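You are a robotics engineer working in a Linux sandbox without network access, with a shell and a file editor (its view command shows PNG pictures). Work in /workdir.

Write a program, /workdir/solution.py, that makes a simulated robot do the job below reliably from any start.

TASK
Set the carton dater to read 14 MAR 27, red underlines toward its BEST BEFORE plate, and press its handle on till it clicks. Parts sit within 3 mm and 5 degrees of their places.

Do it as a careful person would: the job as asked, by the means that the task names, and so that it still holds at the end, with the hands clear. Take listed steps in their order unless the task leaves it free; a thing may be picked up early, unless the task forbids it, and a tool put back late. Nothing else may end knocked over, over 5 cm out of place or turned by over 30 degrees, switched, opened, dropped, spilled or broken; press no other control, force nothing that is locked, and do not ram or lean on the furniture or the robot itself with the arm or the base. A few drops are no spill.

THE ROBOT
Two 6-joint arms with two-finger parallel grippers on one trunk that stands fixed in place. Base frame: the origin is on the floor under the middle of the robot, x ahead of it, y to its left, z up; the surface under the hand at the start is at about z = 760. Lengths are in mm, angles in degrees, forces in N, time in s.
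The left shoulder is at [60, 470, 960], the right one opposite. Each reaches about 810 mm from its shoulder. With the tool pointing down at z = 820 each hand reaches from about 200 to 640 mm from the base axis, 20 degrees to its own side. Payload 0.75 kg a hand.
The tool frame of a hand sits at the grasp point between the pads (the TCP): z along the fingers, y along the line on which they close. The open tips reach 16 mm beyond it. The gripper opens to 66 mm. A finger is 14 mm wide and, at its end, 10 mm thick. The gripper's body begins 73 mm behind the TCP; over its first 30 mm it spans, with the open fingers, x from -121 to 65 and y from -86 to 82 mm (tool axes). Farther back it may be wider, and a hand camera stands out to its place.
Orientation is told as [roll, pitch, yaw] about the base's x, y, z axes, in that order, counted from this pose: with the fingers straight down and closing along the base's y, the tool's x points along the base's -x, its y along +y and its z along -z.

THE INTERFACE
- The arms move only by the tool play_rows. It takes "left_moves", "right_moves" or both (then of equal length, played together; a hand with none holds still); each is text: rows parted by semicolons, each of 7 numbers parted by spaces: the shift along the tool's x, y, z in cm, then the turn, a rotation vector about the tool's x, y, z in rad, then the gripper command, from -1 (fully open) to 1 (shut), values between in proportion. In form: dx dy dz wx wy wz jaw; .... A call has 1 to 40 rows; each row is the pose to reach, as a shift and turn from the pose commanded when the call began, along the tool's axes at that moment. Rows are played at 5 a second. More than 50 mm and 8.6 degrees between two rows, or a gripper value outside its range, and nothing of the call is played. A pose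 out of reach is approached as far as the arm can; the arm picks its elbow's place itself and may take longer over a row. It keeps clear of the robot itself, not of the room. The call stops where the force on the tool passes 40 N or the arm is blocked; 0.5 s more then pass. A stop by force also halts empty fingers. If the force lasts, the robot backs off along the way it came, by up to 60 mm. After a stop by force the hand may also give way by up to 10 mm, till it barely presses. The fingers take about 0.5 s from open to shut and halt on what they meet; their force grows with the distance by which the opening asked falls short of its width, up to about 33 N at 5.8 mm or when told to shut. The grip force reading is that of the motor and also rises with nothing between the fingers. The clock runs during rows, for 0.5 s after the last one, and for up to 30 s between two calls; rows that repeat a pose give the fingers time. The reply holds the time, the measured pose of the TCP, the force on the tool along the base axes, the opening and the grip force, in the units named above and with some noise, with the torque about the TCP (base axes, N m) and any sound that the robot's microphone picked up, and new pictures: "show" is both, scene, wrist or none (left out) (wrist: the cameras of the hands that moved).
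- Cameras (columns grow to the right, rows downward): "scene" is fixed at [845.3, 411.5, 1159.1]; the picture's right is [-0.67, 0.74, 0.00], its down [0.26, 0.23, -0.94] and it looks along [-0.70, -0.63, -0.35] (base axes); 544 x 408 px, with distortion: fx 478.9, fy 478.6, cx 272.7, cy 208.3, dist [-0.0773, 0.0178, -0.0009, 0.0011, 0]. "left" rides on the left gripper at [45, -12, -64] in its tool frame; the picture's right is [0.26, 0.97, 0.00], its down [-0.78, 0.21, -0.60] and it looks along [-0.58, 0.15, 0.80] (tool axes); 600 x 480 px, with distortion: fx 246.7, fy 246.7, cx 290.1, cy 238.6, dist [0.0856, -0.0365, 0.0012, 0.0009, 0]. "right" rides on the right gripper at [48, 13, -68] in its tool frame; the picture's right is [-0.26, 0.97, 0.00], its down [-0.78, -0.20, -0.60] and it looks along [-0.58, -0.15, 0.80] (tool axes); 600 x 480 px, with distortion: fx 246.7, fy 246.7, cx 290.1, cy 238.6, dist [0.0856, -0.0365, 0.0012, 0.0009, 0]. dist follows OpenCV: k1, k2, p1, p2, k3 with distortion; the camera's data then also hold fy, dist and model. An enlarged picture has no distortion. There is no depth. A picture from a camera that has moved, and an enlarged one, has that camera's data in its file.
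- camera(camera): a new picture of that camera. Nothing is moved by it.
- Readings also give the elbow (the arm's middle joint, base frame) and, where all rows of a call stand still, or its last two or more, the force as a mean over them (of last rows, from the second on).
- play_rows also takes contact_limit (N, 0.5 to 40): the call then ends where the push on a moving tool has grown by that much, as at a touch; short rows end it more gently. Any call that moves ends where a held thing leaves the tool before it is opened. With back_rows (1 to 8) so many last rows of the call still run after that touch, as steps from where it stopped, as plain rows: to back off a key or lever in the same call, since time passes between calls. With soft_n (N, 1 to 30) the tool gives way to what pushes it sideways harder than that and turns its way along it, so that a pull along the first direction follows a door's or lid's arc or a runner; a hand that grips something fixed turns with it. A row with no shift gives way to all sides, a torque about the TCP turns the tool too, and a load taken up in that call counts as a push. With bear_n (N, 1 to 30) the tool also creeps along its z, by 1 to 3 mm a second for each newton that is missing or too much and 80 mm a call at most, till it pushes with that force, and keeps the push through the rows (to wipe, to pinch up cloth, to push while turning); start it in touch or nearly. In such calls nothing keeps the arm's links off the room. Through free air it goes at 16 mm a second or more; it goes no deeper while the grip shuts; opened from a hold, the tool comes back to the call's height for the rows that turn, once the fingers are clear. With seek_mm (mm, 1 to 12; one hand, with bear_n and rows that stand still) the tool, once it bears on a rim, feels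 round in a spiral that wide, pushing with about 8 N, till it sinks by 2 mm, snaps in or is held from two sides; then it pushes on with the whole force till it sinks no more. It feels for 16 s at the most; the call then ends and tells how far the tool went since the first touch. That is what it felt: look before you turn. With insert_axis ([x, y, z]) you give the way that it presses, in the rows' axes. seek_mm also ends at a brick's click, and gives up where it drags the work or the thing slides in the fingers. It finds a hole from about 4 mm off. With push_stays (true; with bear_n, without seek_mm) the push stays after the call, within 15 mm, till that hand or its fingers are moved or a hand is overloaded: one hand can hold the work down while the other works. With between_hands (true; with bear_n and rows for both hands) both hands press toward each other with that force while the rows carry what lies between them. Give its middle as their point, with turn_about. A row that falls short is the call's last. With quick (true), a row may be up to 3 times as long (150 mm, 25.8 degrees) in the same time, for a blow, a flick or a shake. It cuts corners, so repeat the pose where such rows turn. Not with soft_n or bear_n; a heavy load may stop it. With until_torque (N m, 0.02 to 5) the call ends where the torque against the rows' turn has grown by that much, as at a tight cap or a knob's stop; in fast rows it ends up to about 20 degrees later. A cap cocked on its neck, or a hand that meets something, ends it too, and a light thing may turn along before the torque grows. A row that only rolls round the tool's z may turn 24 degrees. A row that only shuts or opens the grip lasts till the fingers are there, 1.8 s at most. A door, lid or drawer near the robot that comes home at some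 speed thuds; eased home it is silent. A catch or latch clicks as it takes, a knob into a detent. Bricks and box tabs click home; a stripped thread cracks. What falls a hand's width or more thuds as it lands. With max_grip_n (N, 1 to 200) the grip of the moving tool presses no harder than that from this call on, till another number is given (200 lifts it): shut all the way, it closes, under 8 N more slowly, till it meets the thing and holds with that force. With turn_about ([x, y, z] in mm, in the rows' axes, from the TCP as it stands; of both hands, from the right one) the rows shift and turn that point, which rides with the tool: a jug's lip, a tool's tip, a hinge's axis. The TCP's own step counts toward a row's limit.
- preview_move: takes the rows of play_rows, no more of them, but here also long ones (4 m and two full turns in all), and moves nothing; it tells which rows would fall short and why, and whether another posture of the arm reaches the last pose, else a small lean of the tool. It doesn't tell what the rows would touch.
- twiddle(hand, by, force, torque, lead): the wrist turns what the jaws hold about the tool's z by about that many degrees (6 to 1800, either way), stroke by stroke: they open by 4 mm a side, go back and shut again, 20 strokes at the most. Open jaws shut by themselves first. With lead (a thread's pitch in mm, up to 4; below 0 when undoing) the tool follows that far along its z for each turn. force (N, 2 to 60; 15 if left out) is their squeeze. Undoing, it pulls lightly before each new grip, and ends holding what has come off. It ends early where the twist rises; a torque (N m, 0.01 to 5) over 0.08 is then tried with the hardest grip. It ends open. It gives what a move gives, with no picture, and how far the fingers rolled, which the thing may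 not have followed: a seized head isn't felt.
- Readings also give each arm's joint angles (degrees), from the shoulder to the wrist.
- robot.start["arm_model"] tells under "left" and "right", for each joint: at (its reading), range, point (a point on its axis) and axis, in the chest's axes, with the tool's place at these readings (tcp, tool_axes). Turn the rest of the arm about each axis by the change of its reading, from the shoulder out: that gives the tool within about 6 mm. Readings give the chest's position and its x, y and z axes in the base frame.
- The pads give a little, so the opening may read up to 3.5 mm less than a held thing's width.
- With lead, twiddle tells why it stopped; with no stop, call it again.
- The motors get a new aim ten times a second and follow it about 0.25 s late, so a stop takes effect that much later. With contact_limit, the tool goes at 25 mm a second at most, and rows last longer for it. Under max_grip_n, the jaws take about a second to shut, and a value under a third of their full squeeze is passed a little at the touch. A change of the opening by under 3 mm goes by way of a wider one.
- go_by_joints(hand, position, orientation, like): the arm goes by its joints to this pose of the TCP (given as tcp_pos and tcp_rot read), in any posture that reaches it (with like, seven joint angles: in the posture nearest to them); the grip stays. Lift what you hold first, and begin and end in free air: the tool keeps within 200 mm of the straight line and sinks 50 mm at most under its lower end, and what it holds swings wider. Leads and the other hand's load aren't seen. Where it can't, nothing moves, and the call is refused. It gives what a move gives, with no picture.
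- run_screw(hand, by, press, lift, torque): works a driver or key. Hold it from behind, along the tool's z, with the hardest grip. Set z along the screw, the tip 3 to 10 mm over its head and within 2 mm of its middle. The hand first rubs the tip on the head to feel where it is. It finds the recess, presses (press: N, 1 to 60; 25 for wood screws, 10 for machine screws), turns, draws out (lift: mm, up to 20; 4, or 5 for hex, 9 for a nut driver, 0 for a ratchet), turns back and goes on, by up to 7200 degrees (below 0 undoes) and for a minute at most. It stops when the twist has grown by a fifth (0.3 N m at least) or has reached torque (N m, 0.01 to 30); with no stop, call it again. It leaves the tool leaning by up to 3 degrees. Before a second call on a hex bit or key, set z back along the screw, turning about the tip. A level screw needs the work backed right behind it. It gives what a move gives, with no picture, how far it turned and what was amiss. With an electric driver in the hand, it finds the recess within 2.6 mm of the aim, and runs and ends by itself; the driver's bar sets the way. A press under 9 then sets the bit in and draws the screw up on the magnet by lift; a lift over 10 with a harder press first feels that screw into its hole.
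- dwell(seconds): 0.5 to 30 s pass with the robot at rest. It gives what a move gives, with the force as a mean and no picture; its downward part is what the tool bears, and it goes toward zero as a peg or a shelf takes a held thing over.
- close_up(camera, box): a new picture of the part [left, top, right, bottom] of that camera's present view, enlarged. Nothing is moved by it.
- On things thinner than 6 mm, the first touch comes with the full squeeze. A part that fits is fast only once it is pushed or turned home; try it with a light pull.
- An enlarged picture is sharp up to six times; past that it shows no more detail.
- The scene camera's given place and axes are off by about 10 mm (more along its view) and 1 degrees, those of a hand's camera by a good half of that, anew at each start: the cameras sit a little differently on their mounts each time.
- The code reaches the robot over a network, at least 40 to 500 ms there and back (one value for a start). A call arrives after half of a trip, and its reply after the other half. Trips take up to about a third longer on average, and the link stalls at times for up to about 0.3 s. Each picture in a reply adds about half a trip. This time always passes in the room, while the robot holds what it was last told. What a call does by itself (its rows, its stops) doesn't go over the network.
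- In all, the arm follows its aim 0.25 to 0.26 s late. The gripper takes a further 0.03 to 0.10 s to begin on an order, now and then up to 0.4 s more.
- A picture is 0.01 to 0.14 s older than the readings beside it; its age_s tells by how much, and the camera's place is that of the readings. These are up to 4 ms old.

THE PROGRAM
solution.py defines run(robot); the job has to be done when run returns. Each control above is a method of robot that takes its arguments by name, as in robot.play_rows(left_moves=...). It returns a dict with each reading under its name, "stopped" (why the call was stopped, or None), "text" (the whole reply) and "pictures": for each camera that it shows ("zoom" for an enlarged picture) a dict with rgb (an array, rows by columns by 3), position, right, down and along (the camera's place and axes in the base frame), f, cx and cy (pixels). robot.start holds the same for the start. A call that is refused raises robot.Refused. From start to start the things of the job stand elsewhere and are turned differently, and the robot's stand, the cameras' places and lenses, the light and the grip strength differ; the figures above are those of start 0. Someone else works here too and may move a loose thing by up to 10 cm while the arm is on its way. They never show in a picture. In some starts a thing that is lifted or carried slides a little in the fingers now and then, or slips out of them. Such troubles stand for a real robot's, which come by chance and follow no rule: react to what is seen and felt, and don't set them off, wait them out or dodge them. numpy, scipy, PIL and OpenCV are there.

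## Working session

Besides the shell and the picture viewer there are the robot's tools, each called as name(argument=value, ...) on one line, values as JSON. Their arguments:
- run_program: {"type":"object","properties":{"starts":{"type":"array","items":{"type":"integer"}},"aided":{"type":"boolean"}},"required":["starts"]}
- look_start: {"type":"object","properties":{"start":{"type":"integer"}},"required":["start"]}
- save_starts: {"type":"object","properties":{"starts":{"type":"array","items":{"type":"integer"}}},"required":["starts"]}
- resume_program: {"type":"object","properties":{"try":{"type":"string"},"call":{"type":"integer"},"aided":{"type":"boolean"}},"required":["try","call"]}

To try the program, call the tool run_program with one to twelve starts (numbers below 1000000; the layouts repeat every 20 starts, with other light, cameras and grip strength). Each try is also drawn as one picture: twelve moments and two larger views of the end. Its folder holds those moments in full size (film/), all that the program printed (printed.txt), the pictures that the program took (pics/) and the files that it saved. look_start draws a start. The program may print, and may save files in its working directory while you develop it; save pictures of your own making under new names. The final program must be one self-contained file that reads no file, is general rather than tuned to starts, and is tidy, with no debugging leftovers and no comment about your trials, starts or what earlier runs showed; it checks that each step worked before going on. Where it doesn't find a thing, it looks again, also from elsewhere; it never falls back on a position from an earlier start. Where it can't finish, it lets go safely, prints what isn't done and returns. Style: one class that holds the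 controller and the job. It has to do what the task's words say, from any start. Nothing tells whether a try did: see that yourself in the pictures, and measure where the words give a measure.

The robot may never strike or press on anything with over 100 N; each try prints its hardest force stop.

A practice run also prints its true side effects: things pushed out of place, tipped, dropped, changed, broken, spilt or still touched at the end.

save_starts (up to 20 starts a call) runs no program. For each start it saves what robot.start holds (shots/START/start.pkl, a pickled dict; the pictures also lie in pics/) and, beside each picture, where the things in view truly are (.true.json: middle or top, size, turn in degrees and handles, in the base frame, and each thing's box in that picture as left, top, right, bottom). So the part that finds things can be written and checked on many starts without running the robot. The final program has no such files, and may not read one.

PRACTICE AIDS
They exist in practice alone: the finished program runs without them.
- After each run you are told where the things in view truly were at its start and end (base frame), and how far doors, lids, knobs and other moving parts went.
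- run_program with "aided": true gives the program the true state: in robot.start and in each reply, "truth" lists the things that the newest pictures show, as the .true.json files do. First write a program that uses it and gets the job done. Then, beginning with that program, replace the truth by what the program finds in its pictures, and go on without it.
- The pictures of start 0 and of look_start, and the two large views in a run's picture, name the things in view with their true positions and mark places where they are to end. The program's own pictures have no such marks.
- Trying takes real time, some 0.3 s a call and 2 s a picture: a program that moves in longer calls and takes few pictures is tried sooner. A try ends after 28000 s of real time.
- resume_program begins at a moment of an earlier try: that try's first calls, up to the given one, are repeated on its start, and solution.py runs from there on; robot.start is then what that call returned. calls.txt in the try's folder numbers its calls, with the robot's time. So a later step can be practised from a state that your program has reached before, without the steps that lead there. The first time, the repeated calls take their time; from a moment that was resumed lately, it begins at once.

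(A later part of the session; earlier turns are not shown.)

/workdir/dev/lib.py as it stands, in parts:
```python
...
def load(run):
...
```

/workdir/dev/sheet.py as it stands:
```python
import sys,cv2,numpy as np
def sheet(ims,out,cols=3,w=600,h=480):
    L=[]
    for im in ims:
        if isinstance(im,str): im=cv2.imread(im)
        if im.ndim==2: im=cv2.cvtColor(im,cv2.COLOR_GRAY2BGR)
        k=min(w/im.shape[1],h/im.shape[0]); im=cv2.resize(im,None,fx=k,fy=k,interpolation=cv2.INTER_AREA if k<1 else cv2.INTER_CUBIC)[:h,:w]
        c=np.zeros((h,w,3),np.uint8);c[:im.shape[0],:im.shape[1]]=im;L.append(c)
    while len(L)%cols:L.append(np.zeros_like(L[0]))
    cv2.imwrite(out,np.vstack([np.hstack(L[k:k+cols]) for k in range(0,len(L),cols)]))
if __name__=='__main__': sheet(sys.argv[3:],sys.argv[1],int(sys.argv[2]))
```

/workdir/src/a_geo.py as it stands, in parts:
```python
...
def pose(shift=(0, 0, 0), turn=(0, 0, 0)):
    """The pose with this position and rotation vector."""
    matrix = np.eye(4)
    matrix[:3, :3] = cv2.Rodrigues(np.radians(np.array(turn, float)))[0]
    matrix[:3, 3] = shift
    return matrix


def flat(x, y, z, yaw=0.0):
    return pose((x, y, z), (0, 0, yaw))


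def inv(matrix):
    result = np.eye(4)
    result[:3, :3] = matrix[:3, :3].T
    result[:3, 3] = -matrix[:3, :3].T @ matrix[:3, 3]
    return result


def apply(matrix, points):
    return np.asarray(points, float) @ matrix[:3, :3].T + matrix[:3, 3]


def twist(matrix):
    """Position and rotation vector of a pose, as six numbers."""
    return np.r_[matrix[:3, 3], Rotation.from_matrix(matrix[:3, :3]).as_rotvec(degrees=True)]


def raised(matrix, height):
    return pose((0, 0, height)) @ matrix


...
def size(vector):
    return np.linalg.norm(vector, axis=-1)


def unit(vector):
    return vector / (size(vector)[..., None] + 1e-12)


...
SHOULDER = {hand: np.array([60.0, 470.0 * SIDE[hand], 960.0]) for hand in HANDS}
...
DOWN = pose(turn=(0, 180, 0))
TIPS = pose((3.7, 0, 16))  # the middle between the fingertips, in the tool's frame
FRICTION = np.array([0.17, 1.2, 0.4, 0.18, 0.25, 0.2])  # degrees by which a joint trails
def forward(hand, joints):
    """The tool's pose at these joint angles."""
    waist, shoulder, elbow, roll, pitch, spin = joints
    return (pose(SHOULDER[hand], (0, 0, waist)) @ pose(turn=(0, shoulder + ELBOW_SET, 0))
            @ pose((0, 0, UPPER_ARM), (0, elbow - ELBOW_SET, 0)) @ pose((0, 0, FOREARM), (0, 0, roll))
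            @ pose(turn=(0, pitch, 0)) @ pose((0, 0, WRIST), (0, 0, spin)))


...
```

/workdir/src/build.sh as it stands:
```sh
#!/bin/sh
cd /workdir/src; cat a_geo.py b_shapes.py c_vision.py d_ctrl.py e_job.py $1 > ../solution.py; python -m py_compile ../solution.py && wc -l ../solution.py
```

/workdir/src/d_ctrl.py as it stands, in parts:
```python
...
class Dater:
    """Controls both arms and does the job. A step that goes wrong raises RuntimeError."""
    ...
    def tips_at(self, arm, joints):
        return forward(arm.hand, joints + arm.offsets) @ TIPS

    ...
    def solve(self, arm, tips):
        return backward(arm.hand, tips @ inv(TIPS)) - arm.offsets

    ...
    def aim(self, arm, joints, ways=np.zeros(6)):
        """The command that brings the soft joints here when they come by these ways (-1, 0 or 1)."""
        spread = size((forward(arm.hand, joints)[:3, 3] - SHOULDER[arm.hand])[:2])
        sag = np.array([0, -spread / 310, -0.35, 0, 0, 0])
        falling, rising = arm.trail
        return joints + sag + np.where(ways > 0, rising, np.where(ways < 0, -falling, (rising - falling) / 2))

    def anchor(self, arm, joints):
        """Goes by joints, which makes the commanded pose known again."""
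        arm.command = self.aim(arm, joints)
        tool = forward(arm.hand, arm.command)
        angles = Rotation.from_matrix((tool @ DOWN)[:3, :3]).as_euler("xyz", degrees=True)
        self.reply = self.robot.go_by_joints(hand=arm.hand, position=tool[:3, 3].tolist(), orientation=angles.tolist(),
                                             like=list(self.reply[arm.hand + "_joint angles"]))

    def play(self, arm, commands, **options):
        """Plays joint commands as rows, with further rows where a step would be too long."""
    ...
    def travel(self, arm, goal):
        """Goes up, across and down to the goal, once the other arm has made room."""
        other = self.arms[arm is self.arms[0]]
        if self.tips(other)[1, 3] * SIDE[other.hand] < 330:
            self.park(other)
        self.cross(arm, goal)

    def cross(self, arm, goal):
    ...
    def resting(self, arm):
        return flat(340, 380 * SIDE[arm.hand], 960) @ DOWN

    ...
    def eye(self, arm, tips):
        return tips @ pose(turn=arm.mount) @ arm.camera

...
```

View /workdir/runs/010_start0/film.png

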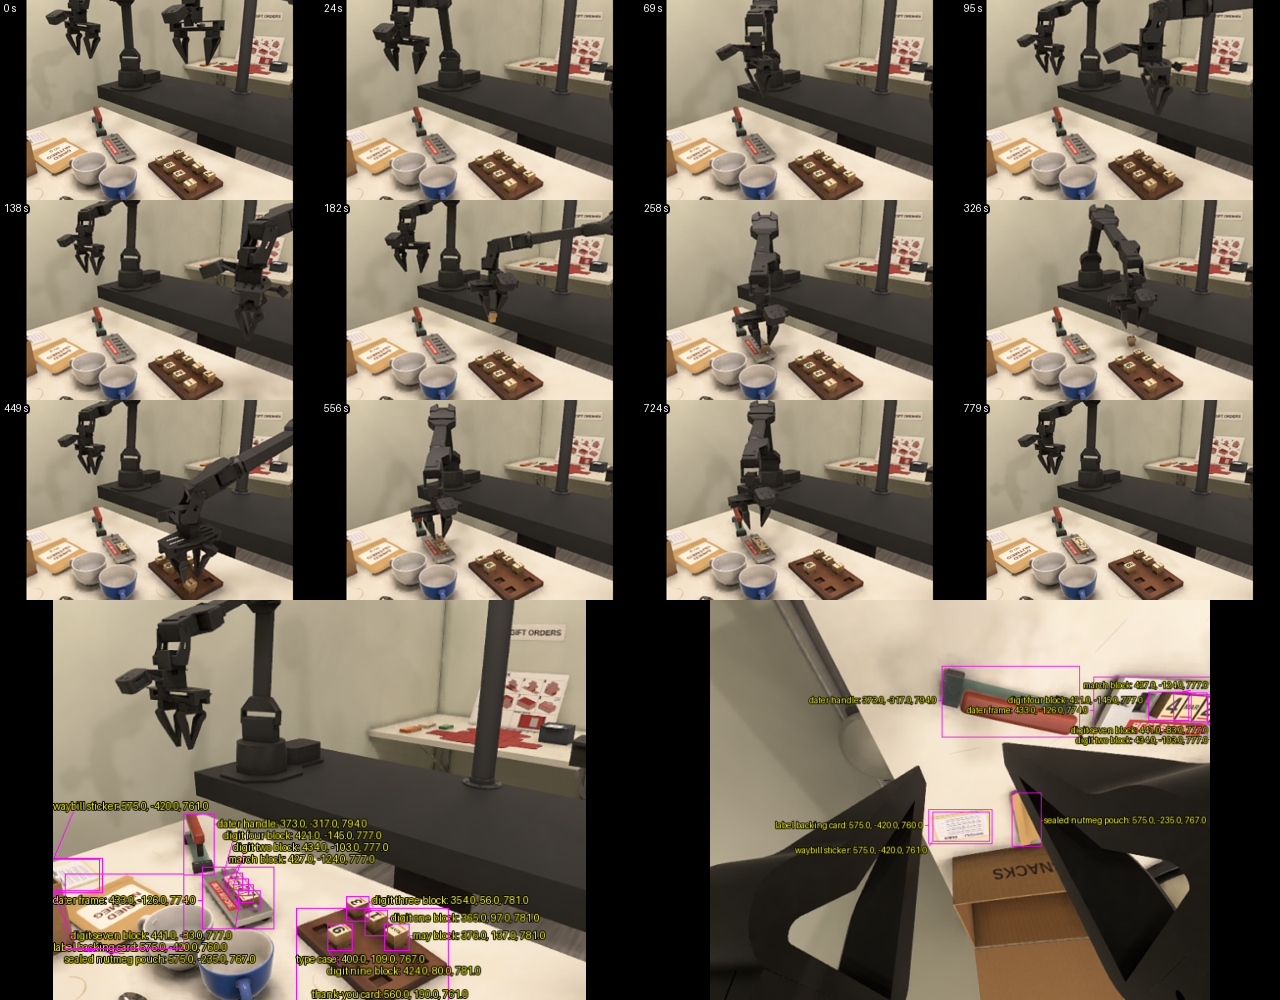

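```bash
cd /workdir/dev; cat > t31.py <<'E'
from lib import *
for r in ('011_start0','011_start1'):
    L=pickle.load(open(f'/workdir/runs/{r}/fric.pkl','rb'))
    c0=L[31][2][-1]
    foot=lambda q:(forward('right',q)@TIPS@pose((0,0,20)))[:3,3]
    rad=unit(np.r_[(foot(c0)-SHOULDER['right'])[:2],0]);tan=np.cross((0,0,1),rad)
    for j in range(5):
        S=[l for l in L if l[0]==('sweep',j)]
        P=np.array([foot(l[3]) for l in S]);P-=P[0]
        print(r,j);print(' r',np.round(P@rad,1));print(' t',np.round(P@tan,1));print(' z',np.round(P[:,2],1))
        if j==1:
            k=(foot(c0+np.eye(6)[1]*.01)-foot(c0));k=k@rad/k[2];print(' res',np.round(P@rad-k*P[:,2],1),k)
E
python t31.py
```

```text
011_start0 0
 r [ 0.   0.   0.3  0.7  0.6  0.6  0.6  0.6  0.5  0.5  0.5  0.5  0.5  0.5  0.5 -0.7 -0.7 -0.7  0.2  0.1  0.2  0.7  0.6  0.3  0.3  0.2  0.2  0.3  0.3  0.3  0.4  0.3]
 t [ 0.   0.5  0.7  1.3  2.1  2.5  2.8  3.5  3.9  4.   4.   3.9  3.9  3.3  3.1  2.4  1.9  1.3  0.7  0.2 -0.2 -1.2 -1.6 -2.2 -2.3 -2.4 -2.4 -2.3 -2.3 -1.7 -1.5 -1.1]
 z [0.  0.1 0.3 0.4 0.2 0.2 0.6 0.6 0.4 0.4 0.4 0.6 0.6 0.6 0.7 0.7 0.9 1.  1.2 1.2 1.3 1.4 1.3 1.2 1.1 1.1 1.2 1.3 1.4 1.5 1.6 1.7]
011_start0 1
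 r [ 0.  -0.   0.6  0.2 -1.5 -1.7 -1.8 -1.7 -1.8 -2.5 -2.4 -3.3 -2.9 -2.5 -2.7 -1.8 -2.6 -1.1  0.1  0.1  1.5  1.3  0.9  1.5  3.   2.   2.5  2.2  2.4  2.4  1.4  2. ]
 t [0.  0.1 0.1 0.5 0.6 0.5 0.7 0.9 0.9 0.9 1.  0.9 0.8 0.7 0.7 0.7 0.8 0.9 0.7 0.9 0.8 0.7 1.  0.8 0.5 0.9 0.9 1.  1.  1.  1.  0.9]
 z [  0.   -0.1  -0.1  -1.4  -4.6  -6.6  -8.4 -11.  -11.1 -11.1 -10.9 -10.4 -10.3 -10.3 -10.1  -9.7  -9.4  -6.2  -2.8  -1.9   4.    4.6   5.9  10.2  10.7  10.8  10.8  10.6  10.6  10.4  10.1  10. ]
 res [ 0.   0.   0.7  0.4 -0.8 -0.6 -0.4  0.2  0.  -0.6 -0.6 -1.6 -1.2 -0.8 -1.  -0.2 -1.  -0.   0.5  0.4  0.8  0.5 -0.1 -0.2  1.3  0.2  0.7  0.5  0.7  0.7 -0.3  0.4] 0.16545252330844903
011_start0 2
 r [ 0.  -0.3 -1.4 -1.5 -2.3 -3.6 -4.4 -5.1 -5.3 -5.7 -6.9 -6.6 -6.4 -4.5 -4.3 -4.  -1.7 -1.1 -0.7  0.3  1.2  1.9  2.2  2.6  2.7  4.   3.9  2.4  2.3  2.3  2.2  1.9]
 t [ 0.   0.   0.2  0.1  0.1  0.1  0.  -0.2 -0.1 -0.1 -0.  -0.1 -0.  -0.  -0.1 -0.1  0.2  0.1 -0.3  0.1  0.   0.   0.   0.1  0.3  0.   0.   0.1  0.2  0.1  0.   0. ]
 z [ 0.  -0.5 -2.7 -3.  -4.5 -5.9 -6.6 -7.5 -7.8 -7.9 -7.9 -7.7 -7.6 -5.3 -5.2 -5.  -3.2 -3.1 -3.  -1.8 -0.9 -0.1  0.2  0.4  0.7  0.6  0.5 -0.2 -0.2 -0.7 -1.5 -1.8]
011_start0 3
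 r [ 0.  -0.  -0.3 -0.8 -1.  -1.2 -1.3 -1.3 -1.3 -1.4 -1.4 -1.4 -1.4 -1.4 -1.5 -1.6 -1.6 -1.7 -1.8 -1.8 -1.8 -1.8 -1.9 -1.9 -2.  -2.  -2.1 -2.1 -2.1 -2.3 -2.5 -2.6]
 t [ 0.   1.6  1.7  1.6  1.9  1.8  3.2  3.2  3.2  3.1  3.1  1.8  1.8  1.8  1.8  0.3  0.3  0.3  0.2  0.2 -1.2 -1.2 -1.3 -1.3 -1.4 -1.4 -1.5 -1.5 -1.3 -1.3  0.   0. ]
 z [ 0.  -0.3 -0.6 -0.8 -1.  -1.2 -1.8 -1.9 -2.  -2.1 -2.1 -2.3 -2.4 -2.5 -2.6 -2.6 -2.7 -2.7 -2.8 -2.8 -2.8 -2.8 -2.9 -2.9 -3.  -3.  -3.1 -3.2 -3.3 -3.3 -3.5 -3.6]
011_start0 4
 r [ 0.  -0.1 -0.1 -0.2 -0.3 -0.5 -3.8 -3.6 -3.4 -3.3 -3.1 -3.1 -2.9  0.1  0.  -0.1 -0.1  0.   0.   0.2  2.9  2.8  2.6  2.5  2.5  2.6  2.3  1.5  1.6  1.6  1.6  0.4]
 t [ 0.  -0.1 -0.1 -0.  -0.  -0.   0.1  0.1  0.1  0.1  0.1  0.1  0.   0.1  0.1  0.  -0.   0.1  0.1  0.1  0.2  0.2  0.2  0.1  0.1  0.2  0.1 -0.  -0.1 -0.1 -0.1 -0. ]
 z [ 0.   0.   0.   0.  -0.1 -0.3 -0.3 -0.3 -0.1  0.   0.   0.   0.1 -0.5 -0.6 -0.8 -0.7 -0.7 -0.7 -0.6 -0.7 -0.9 -1.  -1.1 -1.1 -1.2 -1.1 -1.1 -1.  -1.  -1.1 -1.3]
011_start1 0
 r [0.  0.  0.1 0.1 0.6 0.9 0.9 0.8 0.7 0.8 1.  1.  1.1 1.  0.2 0.5 0.9 1.1 0.7 0.7 0.8 0.9 0.6 0.6 0.7 0.7 0.7 0.8 0.8 1.1 1.1 1.1]
 t [ 0.  -0.   0.1  1.3  1.4  2.5  2.5  2.7  2.8  2.8  2.8  2.7  2.8  2.1  1.6  0.7 -0.2 -1.2 -1.9 -2.9 -3.9 -4.  -4.7 -4.8 -4.9 -4.9 -4.9 -4.8 -4.1 -3.1 -3.  -2. ]
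 z [0.  0.1 0.2 0.4 0.4 0.5 0.4 0.4 0.4 0.4 0.6 0.7 0.8 0.9 1.1 1.2 1.6 1.5 1.3 1.5 1.5 1.6 1.4 1.5 1.6 1.6 1.7 1.8 2.1 2.  2.1 2.4]
011_start1 1
 r [ 0.  -0.3 -1.5 -0.5 -1.8 -1.7 -2.9 -3.9 -3.9 -3.1 -3.7 -2.9 -2.9 -2.6 -3.3 -2.9 -1.6 -0.9 -0.6 -0.6 -0.7  0.9  0.3  1.2  2.5  1.8  1.7  1.8  1.7  1.5  2.5  1.8]
 t [ 0.  -0.  -0.1  0.3  0.3  0.2  0.4  0.4  0.4  0.4  0.4  0.3  1.2  1.1  1.1  0.6  0.3  0.5  0.5  0.2  1.2  0.5  0.4 -0.   0.1  1.1  1.   1.   1.   1.   1.   1. ]
 z [  0.   -0.6  -1.2  -1.4  -5.9  -6.6 -11.  -14.  -13.2 -12.9 -12.9 -12.6 -12.6 -12.4 -12.2 -11.9  -9.   -5.8  -3.4  -1.3   1.    4.7   5.7   9.2   9.2   9.2   9.4   9.5   9.6   9.5   9.4   9.1]
 res [ 0.  -0.2 -1.3 -0.3 -0.8 -0.6 -1.1 -1.6 -1.7 -0.9 -1.6 -0.8 -0.8 -0.6 -1.2 -1.  -0.1  0.  -0.  -0.3 -0.8  0.1 -0.6 -0.4  0.9  0.3  0.1  0.3  0.1 -0.   1.   0.3] 0.16545252330844903
011_start1 2
 r [ 0.  -0.7 -1.9 -2.1 -3.4 -3.5 -4.8 -6.  -7.2 -7.1 -6.1 -5.8 -4.8 -3.3 -2.3 -2.3 -2.  -1.8 -1.1  0.4  1.7  3.   3.3  4.6  4.9  4.8  4.5  2.3  2.3  1.5  1.   0.4]
 t [ 0.  -0.3  0.2  0.2 -0.   0.  -0.1 -0.2 -0.1 -0.1 -0.1 -0.  -0.1 -0.1 -0.2 -0.1 -0.2 -0.1 -0.1 -0.  -0.1 -0.1 -0.2  0.2  0.2  0.2 -0.   0.   0.  -0.  -0.1 -0. ]
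 z [ 0.  -2.  -3.  -3.3 -4.9 -5.1 -6.6 -8.1 -8.2 -8.1 -7.6 -7.6 -6.5 -4.6 -4.6 -4.7 -4.5 -4.3 -3.8 -2.1 -0.7  0.4  0.4  2.   2.2  1.9 -0.1 -0.8 -0.9 -1.5 -3.2 -4.3]
011_start1 3
 r [ 0.   0.1 -0.2 -0.2 -0.3 -0.3 -0.3 -0.7 -0.8 -0.9 -0.9 -1.  -1.3 -1.3 -1.2 -1.  -1.  -1.3 -0.2 -0.4 -0.5 -0.6 -1.4 -1.4 -1.4 -1.4 -1.5 -1.  -1.  -1.1 -1.2 -1.1]
 t [ 0.  -0.1  1.6  1.6  1.6  1.7  1.7  2.9  2.9  2.9  2.5  2.4  0.9  0.8  0.9  0.9  0.8 -0.8 -1.2 -1.2 -1.2 -1.2 -3.1 -3.2 -3.  -3.  -2.9 -1.9 -1.9 -1.9 -2.  -1.9]
 z [ 0.  -0.2 -0.2 -0.3 -0.4 -0.4 -0.5 -0.8 -0.8 -0.9 -0.9 -0.8 -0.8 -0.7 -0.7 -0.6 -0.6 -0.3 -0.4 -0.6 -0.8 -0.9 -1.2 -1.2 -1.2 -1.2 -1.2 -1.2 -1.4 -1.5 -1.6 -1.6]
011_start1 4
 r [ 0.   0.1  0.1  0.2 -0.3 -0.5 -0.8 -1.5 -1.7 -2.2 -2.2 -2.1 -2.  -1.9 -1.7  0.8  0.6  0.7  0.7  0.7  1.1  3.4  3.3  3.2  3.   2.8  2.8  1.   1.1  1.1  1.   1. ]
 t [ 0.  -0.1  0.  -0.1 -0.  -0.1 -0.1  0.   0.1  0.1  0.1  0.1  0.   0.   0.1 -0.2 -0.2 -0.1 -0.1 -0.1 -0.1  0.5  0.4  0.4  0.5  0.5  0.5  0.3  0.4  0.4  0.3  0.4]
 z [ 0.   0.1  0.2  0.2  0.  -0.1 -0.4 -0.7 -0.9 -0.9 -0.8 -0.7 -0.6 -0.5 -0.4 -1.2 -1.4 -1.4 -1.4 -1.4 -1.2 -1.1 -1.4 -1.5 -1.6 -1.7 -1.8 -1.8 -1.6 -1.6 -1.7 -1.8]
```

```bash
cd /workdir/src; cat > t_fine.py <<'E'


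import pickle
np.set_printoptions(precision=2, suppress=True, linewidth=200)
def run(robot):
    d = Dater(robot); log = []
    for R in d.arms[::-1]:
        d.anchor(R, d.solve(R, raised(d.resting(R), 40)))
    R = d.arms[1]
    rng = np.random.default_rng(int(abs(robot.start['left_tcp_pos'][0]) * 10))
    point = (0, 0, 20)
    def miss(goal, joints):
        tips = d.tips_at(R, joints)
        return np.r_[apply(goal, point) - apply(tips, point), twist(goal @ inv(tips))[5]]
    def corr(goal, J):
        joints, nudges = d.joints(R), np.eye(6)[J]
        slopes = np.array([miss(goal, joints) - miss(goal, joints + n) for n in nudges]).T
        turn = np.linalg.solve(slopes, miss(goal, joints)) @ nudges
        return turn, miss(goal, joints + turn * np.eye(6)[1])
    def nudge(turn, learn):
        joints = d.joints(R); ways = np.sign(turn)
        push, rest = (np.where(ways, d.aim(R, joints + turn, w), R.command) for w in (ways, 0 * ways))
        d.play(R, [push] * 3 + [rest])
        short = (joints + turn - d.joints(R)) * ways
        if learn:
            R.trail += 0.6 * np.clip(short, -FRICTION, FRICTION) * [ways < 0, ways > 0]
            R.trail = np.clip(R.trail, -0.2 * FRICTION, 3 * FRICTION)
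    for trial in range(30):
        var = 'ACBD'[trial % 3]
        J = {'A': [1, 3, 4, 5], 'C': [0, 1, 4, 5], 'B': [0, 1, 2, 5]}[var]
        goal = flat(rng.uniform(340, 440), rng.uniform(-220, -80), 850, rng.uniform(-20, 110)) @ DOWN
        d.travel(R, raised(goal, 24)); d.travel(R, raised(goal, 6)); d.robot.dwell(seconds=1.5); d.play(R, [R.command])
        errs = []
        for k in range(9):
            turn, e = corr(goal, J); errs.append(size(e[:2]))
            if size(e[:2]) < 0.6 and abs(e[3]) < 1: break
            turn = turn * (abs(turn) > (0.03, 99, 0.05, 0.06, 0.06, 0.4))
            if var == 'B': d.play(R, [R.command + turn] * 2)
            else: nudge(turn, True)
        h = -miss(goal, d.joints(R))[2]
        out = []
        g2 = raised(goal, -2)
        nudge(corr(g2, J)[0] * np.eye(6)[1], False)
        out.append((corr(goal, J)[1][:2], -miss(goal, d.joints(R))[2]))
        for dz in (-9, -16):
            turn = corr(raised(goal, dz), J)[0]
            turn = turn * (abs(turn) > (0.03, 0, 0.05, 0.06, 0.06, 0.4))
            nudge(turn, False)
            m = miss(goal, d.joints(R)); out.append((m[:2], -m[2]))
        print(var, len(errs), np.array(errs), 'h %.1f' % h, '|', ' '.join('%.1f@%.1f' % (size(a), b) for a, b in out))
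        log.append((var, errs, h, out))
    print(R.trail)
    pickle.dump(log, open('fine.pkl', 'wb'))
E
./build.sh t_fine.py
```

```text
1199 ../solution.py
```

run_program(starts=[0,1,2])

```text
start 0: the program ran to its end; ended at 521 s after 294 calls; force stops 0; side effects: none; picture: runs/012_start0/film.png
truly, at the start (base frame, mm): dater frame middle [430.0, -130.0, 774.0], turned 72.0 degrees; digit seven block middle [388.0, 178.0, 781.0], turned -106.0 degrees; digit one block middle [365.0, 97.0, 781.0], turned -106.0 degrees; march block middle [448.0, 161.0, 781.0], turned -106.0 degrees; digit two block middle [436.0, 121.0, 781.0], turned -106.0 degrees; digit four block middle [414.0, 40.0, 781.0], turned -106.0 degrees; dater handle middle [373.0, -317.0, 794.0], turned -117.0 degrees; digit three block middle [354.0, 56.0, 781.0], turned -106.0 degrees; may block middle [377.0, 137.0, 781.0], turned -106.0 degrees; digit nine block middle [425.0, 80.0, 781.0], turned -106.0 degrees; type case middle [401.0, 109.0, 767.0], turned -106.0 degrees; sealed nutmeg pouch middle [575.0, -235.0, 767.0]; waybill sticker middle [575.0, -420.0, 761.0], turned -94.0 degrees; label backing card middle [575.0, -420.0, 760.0], turned -94.0 degrees; teacup middle [570.0, 50.0, 791.0], turned 60.0 degrees; teacup middle [580.0, -70.0, 791.0], turned -70.0 degrees
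truly, at the end (base frame, mm): dater frame middle [430.0, -130.0, 774.0], turned 72.0 degrees; digit seven block middle [388.0, 178.0, 781.0], turned -106.0 degrees; digit one block middle [365.0, 97.0, 781.0], turned -106.0 degrees; march block middle [448.0, 161.0, 781.0], turned -106.0 degrees; digit two block middle [436.0, 121.0, 781.0], turned -106.0 degrees; digit four block middle [414.0, 40.0, 781.0], turned -106.0 degrees; dater handle middle [373.0, -317.0, 794.0], turned -117.0 degrees; digit three block middle [354.0, 56.0, 781.0], turned -106.0 degrees; digit nine block middle [425.0, 80.0, 781.0], turned -106.0 degrees; teacup middle [580.0, -70.0, 791.0], turned -70.0 degrees; type case middle [401.0, 109.0, 767.0], turned -106.0 degrees; teacup middle [570.0, 50.0, 791.0], turned 60.0 degrees; sealed nutmeg pouch middle [575.0, -235.0, 767.0]; may block middle [377.0, 137.0, 781.0], turned -106.0 degrees; teaspoon middle [660.0, 20.0, 767.0], turned -85.0 degrees; thank-you card middle [560.0, 190.0, 761.0], turned -95.0 degrees
truly, parts that move: kettle switch turns from 0 (shut) to 14 (open) degrees: 0 at the start, 0 to 0 on the way, 0 at the end
A 9 [2.55 0.95 0.73 0.7  0.86 0.87 0.71 1.69 1.17] h 8.0 | 0.1@-2.9 0.5@-9.7 0.6@-15.5
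C 3 [2.85 0.65 0.22] h 5.6 | 0.2@-1.9 1.2@-9.8 0.1@-16.3
B 9 [1.72 1.11 1.   0.72 1.56 1.7  1.33 0.68 0.3 ] h 8.9 | 0.8@-2.7 0.5@-8.2 0.6@-16.7
A 4 [2.2  0.76 1.21 0.35] h 5.9 | 0.4@-2.2 0.4@-8.5 0.9@-15.7
C 3 [2.2  0.9  0.28] h 6.2 | 1.3@-2.7 0.9@-9.5 1.3@-13.4
B 3 [2.68 2.02 0.19] h 8.1 | 0.8@-2.9 2.0@-8.6 2.0@-15.4
A 2 [2.36 0.45] h 5.5 | 0.3@-1.3 0.4@-8.5 1.1@-14.6
C 2 [1.96 0.28] h 7.2 | 0.6@-2.0 1.3@-9.5 0.1@-15.8
B 4 [1.23 2.1  0.9  0.57] h 8.7 | 0.9@-0.1 0.8@-9.7 0.1@-16.9
A 2 [2.07 0.11] h 6.6 | 0.9@-4.4 1.2@-8.2 2.0@-15.5
C 4 [1.76 1.02 1.01 0.23] h 5.5 | 0.3@-2.3 0.2@-9.7 0.2@-16.5
B 3 [0.65 0.65 0.03] h 7.5 | 0.2@-1.3 1.2@-8.4 0.2@-15.5
A 3 [1.75 0.66 0.37] h 5.7 | 0.6@-1.7 1.2@-8.1 0.7@-15.5
C 3 [1.68 0.85 0.35] h 6.3 | 0.4@-2.2 0.5@-9.6 0.4@-18.1
B 4 [0.87 1.23 0.61 0.57] h 6.9 | 0.6@-2.1 1.7@-10.0 0.3@-16.1
A 2 [1.11 0.5 ] h 8.3 | 0.4@-0.5 0.2@-7.7 1.0@-15.5
C 4 [1.87 1.86 0.69 0.57] h 5.6 | 0.9@-2.4 0.8@-8.2 1.3@-15.3
B 8 [1.26 1.95 1.42 0.94 1.45 3.01 0.85 0.23] h 8.3 | 1.7@-4.0 1.1@-10.2 1.0@-16.7
A 2 [1.4  0.24] h 5.7 | 0.3@-1.4 0.6@-7.3 1.1@-15.8
C 2 [2.09 0.23] h 7.5 | 0.4@-1.0 0.6@-8.0 0.5@-15.8
B 3 [1.48 1.43 0.44] h 8.1 | 0.3@-2.0 1.3@-9.9 2.2@-16.8
A 2 [1.55 0.59] h 6.7 | 0.5@-2.6 0.3@-10.4 0.4@-16.3
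C 2 [0.81 0.08] h 6.4 | 0.4@-1.8 0.6@-8.3 1.5@-16.8
B 4 [2.16 3.16 0.67 0.28] h 9.3 | 2.1@-4.1 0.4@-10.1 0.3@-17.8
A 5 [2.56 1.07 0.91 1.6  0.48] h 6.3 | 0.5@-4.1 0.7@-10.3 1.9@-17.9
C 4 [1.87 0.72 0.66 0.54] h 5.6 | 0.1@-1.8 1.0@-8.8 0.3@-16.5
B 3 [2.68 3.08 0.24] h 7.7 | 1.0@-2.2 1.8@-10.5 1.6@-17.5
A 6 [1.9  1.61 2.31 0.75 0.73 0.59] h 7.2 | 0.3@-1.8 0.4@-9.9 0.5@-16.9
C 2 [1.07 0.4 ] h 6.4 | 1.3@-1.3 0.4@-8.1 0.4@-14.7
B 4 [1.19 1.37 1.88 0.51] h 9.3 | 1.1@-2.1 1.4@-10.2 0.7@-16.1
[[ 0.11  0.94  0.08  0.06  0.34  0.11]
 [ 0.11  1.26  0.51  0.1   0.09 -0.04]]

start 1: the program ran to its end; ended at 557 s after 296 calls; force stops 0; side effects: none; picture: runs/012_start1/film.png
truly, at the start (base frame, mm): dater frame middle [372.0, -107.0, 774.0], turned 32.0 degrees; digit seven block middle [299.0, 180.0, 781.0], turned -89.0 degrees; digit one block middle [301.0, 96.0, 781.0], turned -89.0 degrees; march block middle [361.0, 182.0, 781.0], turned -89.0 degrees; digit two block middle [362.0, 140.0, 781.0], turned -89.0 degrees; digit four block middle [363.0, 56.0, 781.0], turned -89.0 degrees; dater handle middle [387.0, -416.0, 794.0], turned -16.0 degrees; digit nine block middle [363.0, 98.0, 781.0], turned -89.0 degrees; digit three block middle [301.0, 54.0, 781.0], turned -89.0 degrees; may block middle [300.0, 138.0, 781.0], turned -89.0 degrees; type case middle [331.0, 118.0, 767.0], turned -89.0 degrees; waybill sticker middle [575.0, -420.0, 761.0], turned -94.0 degrees; label backing card middle [575.0, -420.0, 760.0], turned -94.0 degrees; teacup middle [570.0, 50.0, 791.0], turned 60.0 degrees; sealed nutmeg pouch middle [575.0, -235.0, 767.0]; thank-you card middle [560.0, 190.0, 761.0], turned -95.0 degrees
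truly, at the end (base frame, mm): dater frame middle [372.0, -107.0, 774.0], turned 32.0 degrees; digit seven block middle [299.0, 180.0, 781.0], turned -89.0 degrees; digit one block middle [301.0, 96.0, 781.0], turned -89.0 degrees; march block middle [361.0, 182.0, 781.0], turned -89.0 degrees; digit two block middle [362.0, 140.0, 781.0], turned -89.0 degrees; digit four block middle [363.0, 56.0, 781.0], turned -89.0 degrees; dater handle middle [387.0, -416.0, 794.0], turned -16.0 degrees; digit three block middle [301.0, 54.0, 781.0], turned -89.0 degrees; sealed nutmeg pouch middle [575.0, -235.0, 767.0]; teacup middle [580.0, -70.0, 791.0], turned -70.0 degrees; digit nine block middle [363.0, 98.0, 781.0], turned -89.0 degrees; type case middle [331.0, 118.0, 767.0], turned -89.0 degrees; teacup middle [570.0, 50.0, 791.0], turned 60.0 degrees; may block middle [300.0, 138.0, 781.0], turned -89.0 degrees; teaspoon middle [660.0, 20.0, 767.0], turned -85.0 degrees; waybill sticker middle [575.0, -420.0, 761.0], turned -94.0 degrees
truly, parts that move: kettle switch turns from 0 (shut) to 14 (open) degrees: 0 at the start, 0 to 0 on the way, 0 at the end
A 1 [0.36] h 7.0 | 1.2@-0.6 0.3@-9.7 0.7@-15.1
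C 9 [2.47 1.46 1.16 1.06 1.62 0.93 0.85 0.66 0.86] h 7.5 | 0.7@-0.7 0.4@-8.9 1.5@-13.1
B 2 [1.24 0.35] h 6.4 | 0.3@-1.9 0.9@-9.3 1.9@-16.1
A 2 [1.11 0.06] h 6.3 | 1.4@-0.3 0.4@-8.5 0.3@-15.6
C 2 [2.37 0.53] h 6.6 | 0.7@-1.5 0.8@-10.3 0.9@-17.5
B 6 [2.17 1.94 0.71 0.85 1.1  0.43] h 10.0 | 0.4@0.8 1.7@-7.4 0.1@-13.7
A 4 [1.41 1.1  1.53 0.28] h 6.2 | 0.2@-2.7 0.8@-9.7 1.7@-17.3
C 2 [2.4  0.48] h 7.8 | 0.5@-0.3 2.7@-6.4 2.0@-13.5
B 4 [1.51 2.28 1.23 0.34] h 8.7 | 0.7@-2.5 0.8@-10.0 1.2@-18.5
A 2 [3.44 0.52] h 6.0 | 1.1@-4.3 0.9@-11.1 0.7@-19.0
C 3 [1.67 0.76 0.35] h 5.7 | 0.9@-2.5 0.5@-9.3 1.0@-15.4
B 9 [1.22 1.17 1.43 1.13 1.5  1.73 2.09 1.38 1.01] h 5.8 | 2.0@-3.6 0.5@-11.1 0.6@-18.9
A 4 [1.06 0.81 0.66 0.55] h 7.9 | 0.6@-2.2 0.3@-8.6 1.3@-17.7
C 2 [1.37 0.52] h 6.8 | 0.6@-1.9 1.0@-9.4 1.2@-16.8
B 4 [2.39 1.81 0.63 0.3 ] h 8.8 | 1.1@-3.7 0.7@-10.0 1.6@-17.3
A 3 [2.74 0.85 0.42] h 6.1 | 0.6@-1.6 0.3@-8.6 1.3@-14.9
C 2 [2.69 0.31] h 9.5 | 0.9@-3.6 0.6@-9.4 1.1@-16.3
B 4 [1.74 0.69 0.89 0.5 ] h 9.7 | 1.6@-2.8 1.1@-9.7 1.0@-18.2
A 4 [1.56 1.54 1.   0.57] h 5.4 | 0.2@-4.2 0.6@-8.7 0.3@-16.3
C 2 [0.91 0.42] h 5.7 | 0.5@0.5 0.7@-6.8 0.9@-14.1
B 4 [1.96 1.73 1.61 0.13] h 8.2 | 1.5@0.4 0.9@-8.6 2.4@-16.9
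A 2 [1.26 0.44] h 5.0 | 0.1@-1.3 0.4@-8.7 0.6@-13.5
C 9 [0.67 0.85 1.18 1.16 0.61 1.12 1.03 1.25 1.14] h 5.1 | 0.2@0.5 0.9@-6.4 1.2@-13.2
B 9 [2.4  3.06 2.19 1.79 2.09 1.96 1.66 1.06 1.37] h 6.1 | 0.9@-2.4 3.6@-9.5 2.8@-17.0
A 2 [3.05 0.16] h 7.2 | 0.3@-0.4 0.7@-6.5 1.8@-13.8
C 3 [1.31 0.71 0.41] h 5.6 | 0.6@-4.0 0.3@-7.7 0.8@-15.9
B 3 [3.01 2.74 0.52] h 7.6 | 1.7@-2.3 2.2@-10.2 1.4@-16.0
A 3 [2.4  0.88 0.53] h 7.0 | 0.9@-3.4 0.5@-9.4 0.2@-15.3
C 3 [2.11 0.9  0.28] h 6.6 | 0.3@-3.2 0.3@-10.6 1.3@-18.2
B 1 [0.52] h 6.4 | 0.9@-3.5 1.3@-9.0 1.2@-15.7
[[ 0.2   0.88  0.42  0.22  0.38  0.17]
 [-0.03  1.22  0.45  0.16  0.25 -0.01]]

start 2: the program ran to its end; ended at 466 s after 275 calls; force stops 0; side effects: none; picture: runs/012_start2/film.png
truly, at the start (base frame, mm): dater frame middle [457.0, -97.0, 774.0], turned -141.0 degrees; digit seven block middle [389.0, 251.0, 781.0], turned -77.0 degrees; digit one block middle [408.0, 170.0, 781.0], turned -77.0 degrees; march block middle [449.0, 266.0, 781.0], turned -77.0 degrees; digit two block middle [459.0, 225.0, 781.0], turned -77.0 degrees; digit four block middle [478.0, 143.0, 781.0], turned -77.0 degrees; dater handle middle [425.0, -224.0, 794.0], turned 166.0 degrees; digit three block middle [418.0, 129.0, 781.0], turned -77.0 degrees; may block middle [398.0, 211.0, 781.0], turned -77.0 degrees; digit nine block middle [468.0, 184.0, 781.0], turned -77.0 degrees; type case middle [433.0, 197.0, 767.0], turned -77.0 degrees; sealed nutmeg pouch middle [625.0, -85.0, 767.0]; waybill sticker middle [625.0, -270.0, 761.0], turned -94.0 degrees; label backing card middle [625.0, -270.0, 760.0], turned -94.0 degrees
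truly, at the end (base frame, mm): dater frame middle [457.0, -97.0, 774.0], turned -141.0 degrees; digit seven block middle [389.0, 251.0, 781.0], turned -77.0 degrees; digit one block middle [408.0, 170.0, 781.0], turned -77.0 degrees; march block middle [449.0, 266.0, 781.0], turned -77.0 degrees; digit two block middle [459.0, 225.0, 781.0], turned -77.0 degrees; digit four block middle [478.0, 143.0, 781.0], turned -77.0 degrees; dater handle middle [356.0, -278.0, 794.0], turned 171.0 degrees; sealed nutmeg pouch middle [625.0, -85.0, 767.0]; waybill sticker middle [625.0, -270.0, 761.0], turned -94.0 degrees; label backing card middle [625.0, -270.0, 760.0], turned -94.0 degrees; digit three block middle [418.0, 129.0, 781.0], turned -77.0 degrees; may block middle [398.0, 211.0, 781.0], turned -77.0 degrees; teacup middle [630.0, 80.0, 791.0], turned -70.0 degrees; type case middle [433.0, 197.0, 767.0], turned -77.0 degrees; digit nine block middle [468.0, 184.0, 781.0], turned -77.0 degrees; thank-you card middle [610.0, 340.0, 761.0], turned -95.0 degrees
A 5 [1.11 0.97 1.28 0.65 0.59] h 7.7 | 1.0@-2.4 1.6@-8.4 0.6@-17.3
C 4 [1.66 0.78 0.9  0.54] h 5.8 | 0.2@-4.2 0.3@-10.3 1.4@-18.1
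B 3 [1.84 1.82 0.55] h 8.1 | 0.2@-1.8 0.7@-8.9 2.5@-14.2
A 1 [0.29] h 6.4 | 1.7@-2.6 0.7@-7.6 0.4@-14.9
C 2 [3.02 0.44] h 6.9 | 0.6@-3.1 0.9@-8.0 0.6@-15.4
B 3 [2.1  1.15 0.58] h 8.1 | 0.8@-2.2 2.1@-8.5 0.7@-17.8
A 1 [0.43] h 5.0 | 0.8@-2.1 0.6@-7.7 0.1@-15.2
C 3 [3.37 1.63 0.3 ] h 7.8 | 0.3@-1.0 0.2@-7.5 1.0@-17.6
B 3 [2.45 1.96 0.33] h 7.0 | 1.5@-2.3 0.3@-9.2 1.7@-15.9
A 2 [3.06 0.22] h 7.5 | 1.0@-3.4 0.3@-9.7 1.3@-19.1
C 4 [1.22 0.69 0.64 0.5 ] h 6.1 | 0.6@-2.0 0.4@-9.1 0.8@-18.3
B 3 [2.69 0.78 0.46] h 12.6 | 1.2@-0.5 0.8@-7.9 0.9@-12.1
A 3 [2.37 1.55 0.02] h 5.6 | 0.5@-1.7 0.4@-8.4 0.6@-17.0
C 4 [1.58 0.73 0.65 0.5 ] h 8.3 | 0.7@-2.3 1.0@-8.4 1.7@-14.5
B 3 [2.17 0.69 0.45] h 8.9 | 1.3@-3.5 0.9@-9.8 0.5@-17.1
A 2 [0.68 0.38] h 6.3 | 0.4@-3.1 1.1@-10.1 0.8@-17.5
C 6 [1.07 1.42 1.07 1.33 0.77 0.43] h 6.4 | 1.1@-1.8 1.0@-9.4 1.4@-15.8
B 4 [2.42 2.04 0.65 0.51] h 8.3 | 1.3@-2.4 1.1@-8.7 0.6@-16.0
A 2 [1.64 0.5 ] h 5.0 | 0.3@-2.3 0.2@-8.3 0.1@-14.5
C 5 [1.62 0.9  0.93 0.64 0.23] h 7.5 | 0.8@-3.4 0.9@-10.9 0.7@-18.2
B 2 [3.68 0.22] h 10.4 | 0.7@0.5 0.5@-7.9 1.9@-14.5
A 1 [0.38] h 5.2 | 2.0@-2.5 0.5@-10.9 0.8@-18.5
C 2 [1.31 0.31] h 8.1 | 0.4@-5.0 1.9@-11.0 1.5@-15.8
B 3 [2.7  0.84 0.15] h 6.1 | 1.8@-5.0 0.4@-10.3 0.8@-17.8
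A 4 [0.73 1.4  0.62 0.3 ] h 5.9 | 0.3@-0.6 0.5@-6.1 1.1@-12.7
C 3 [3.27 0.75 0.52] h 9.0 | 0.3@-2.8 0.5@-9.5 1.2@-13.7
B 3 [3.07 0.88 0.42] h 6.6 | 0.8@-4.6 0.3@-9.6 0.3@-17.1
A 2 [1.47 0.53] h 5.4 | 0.7@-1.8 0.7@-9.3 0.5@-15.7
C 6 [1.15 0.61 1.16 1.09 0.73 0.44] h 6.7 | 0.5@-0.4 1.1@-7.8 2.5@-12.6
B 4 [1.21 1.24 1.09 0.34] h 8.6 | 0.4@0.3 2.2@-7.4 1.0@-13.9
[[ 0.17  1.05  0.59  0.01  0.11  0.19]
 [ 0.18  1.29  0.21  0.09  0.46 -0.04]]
```

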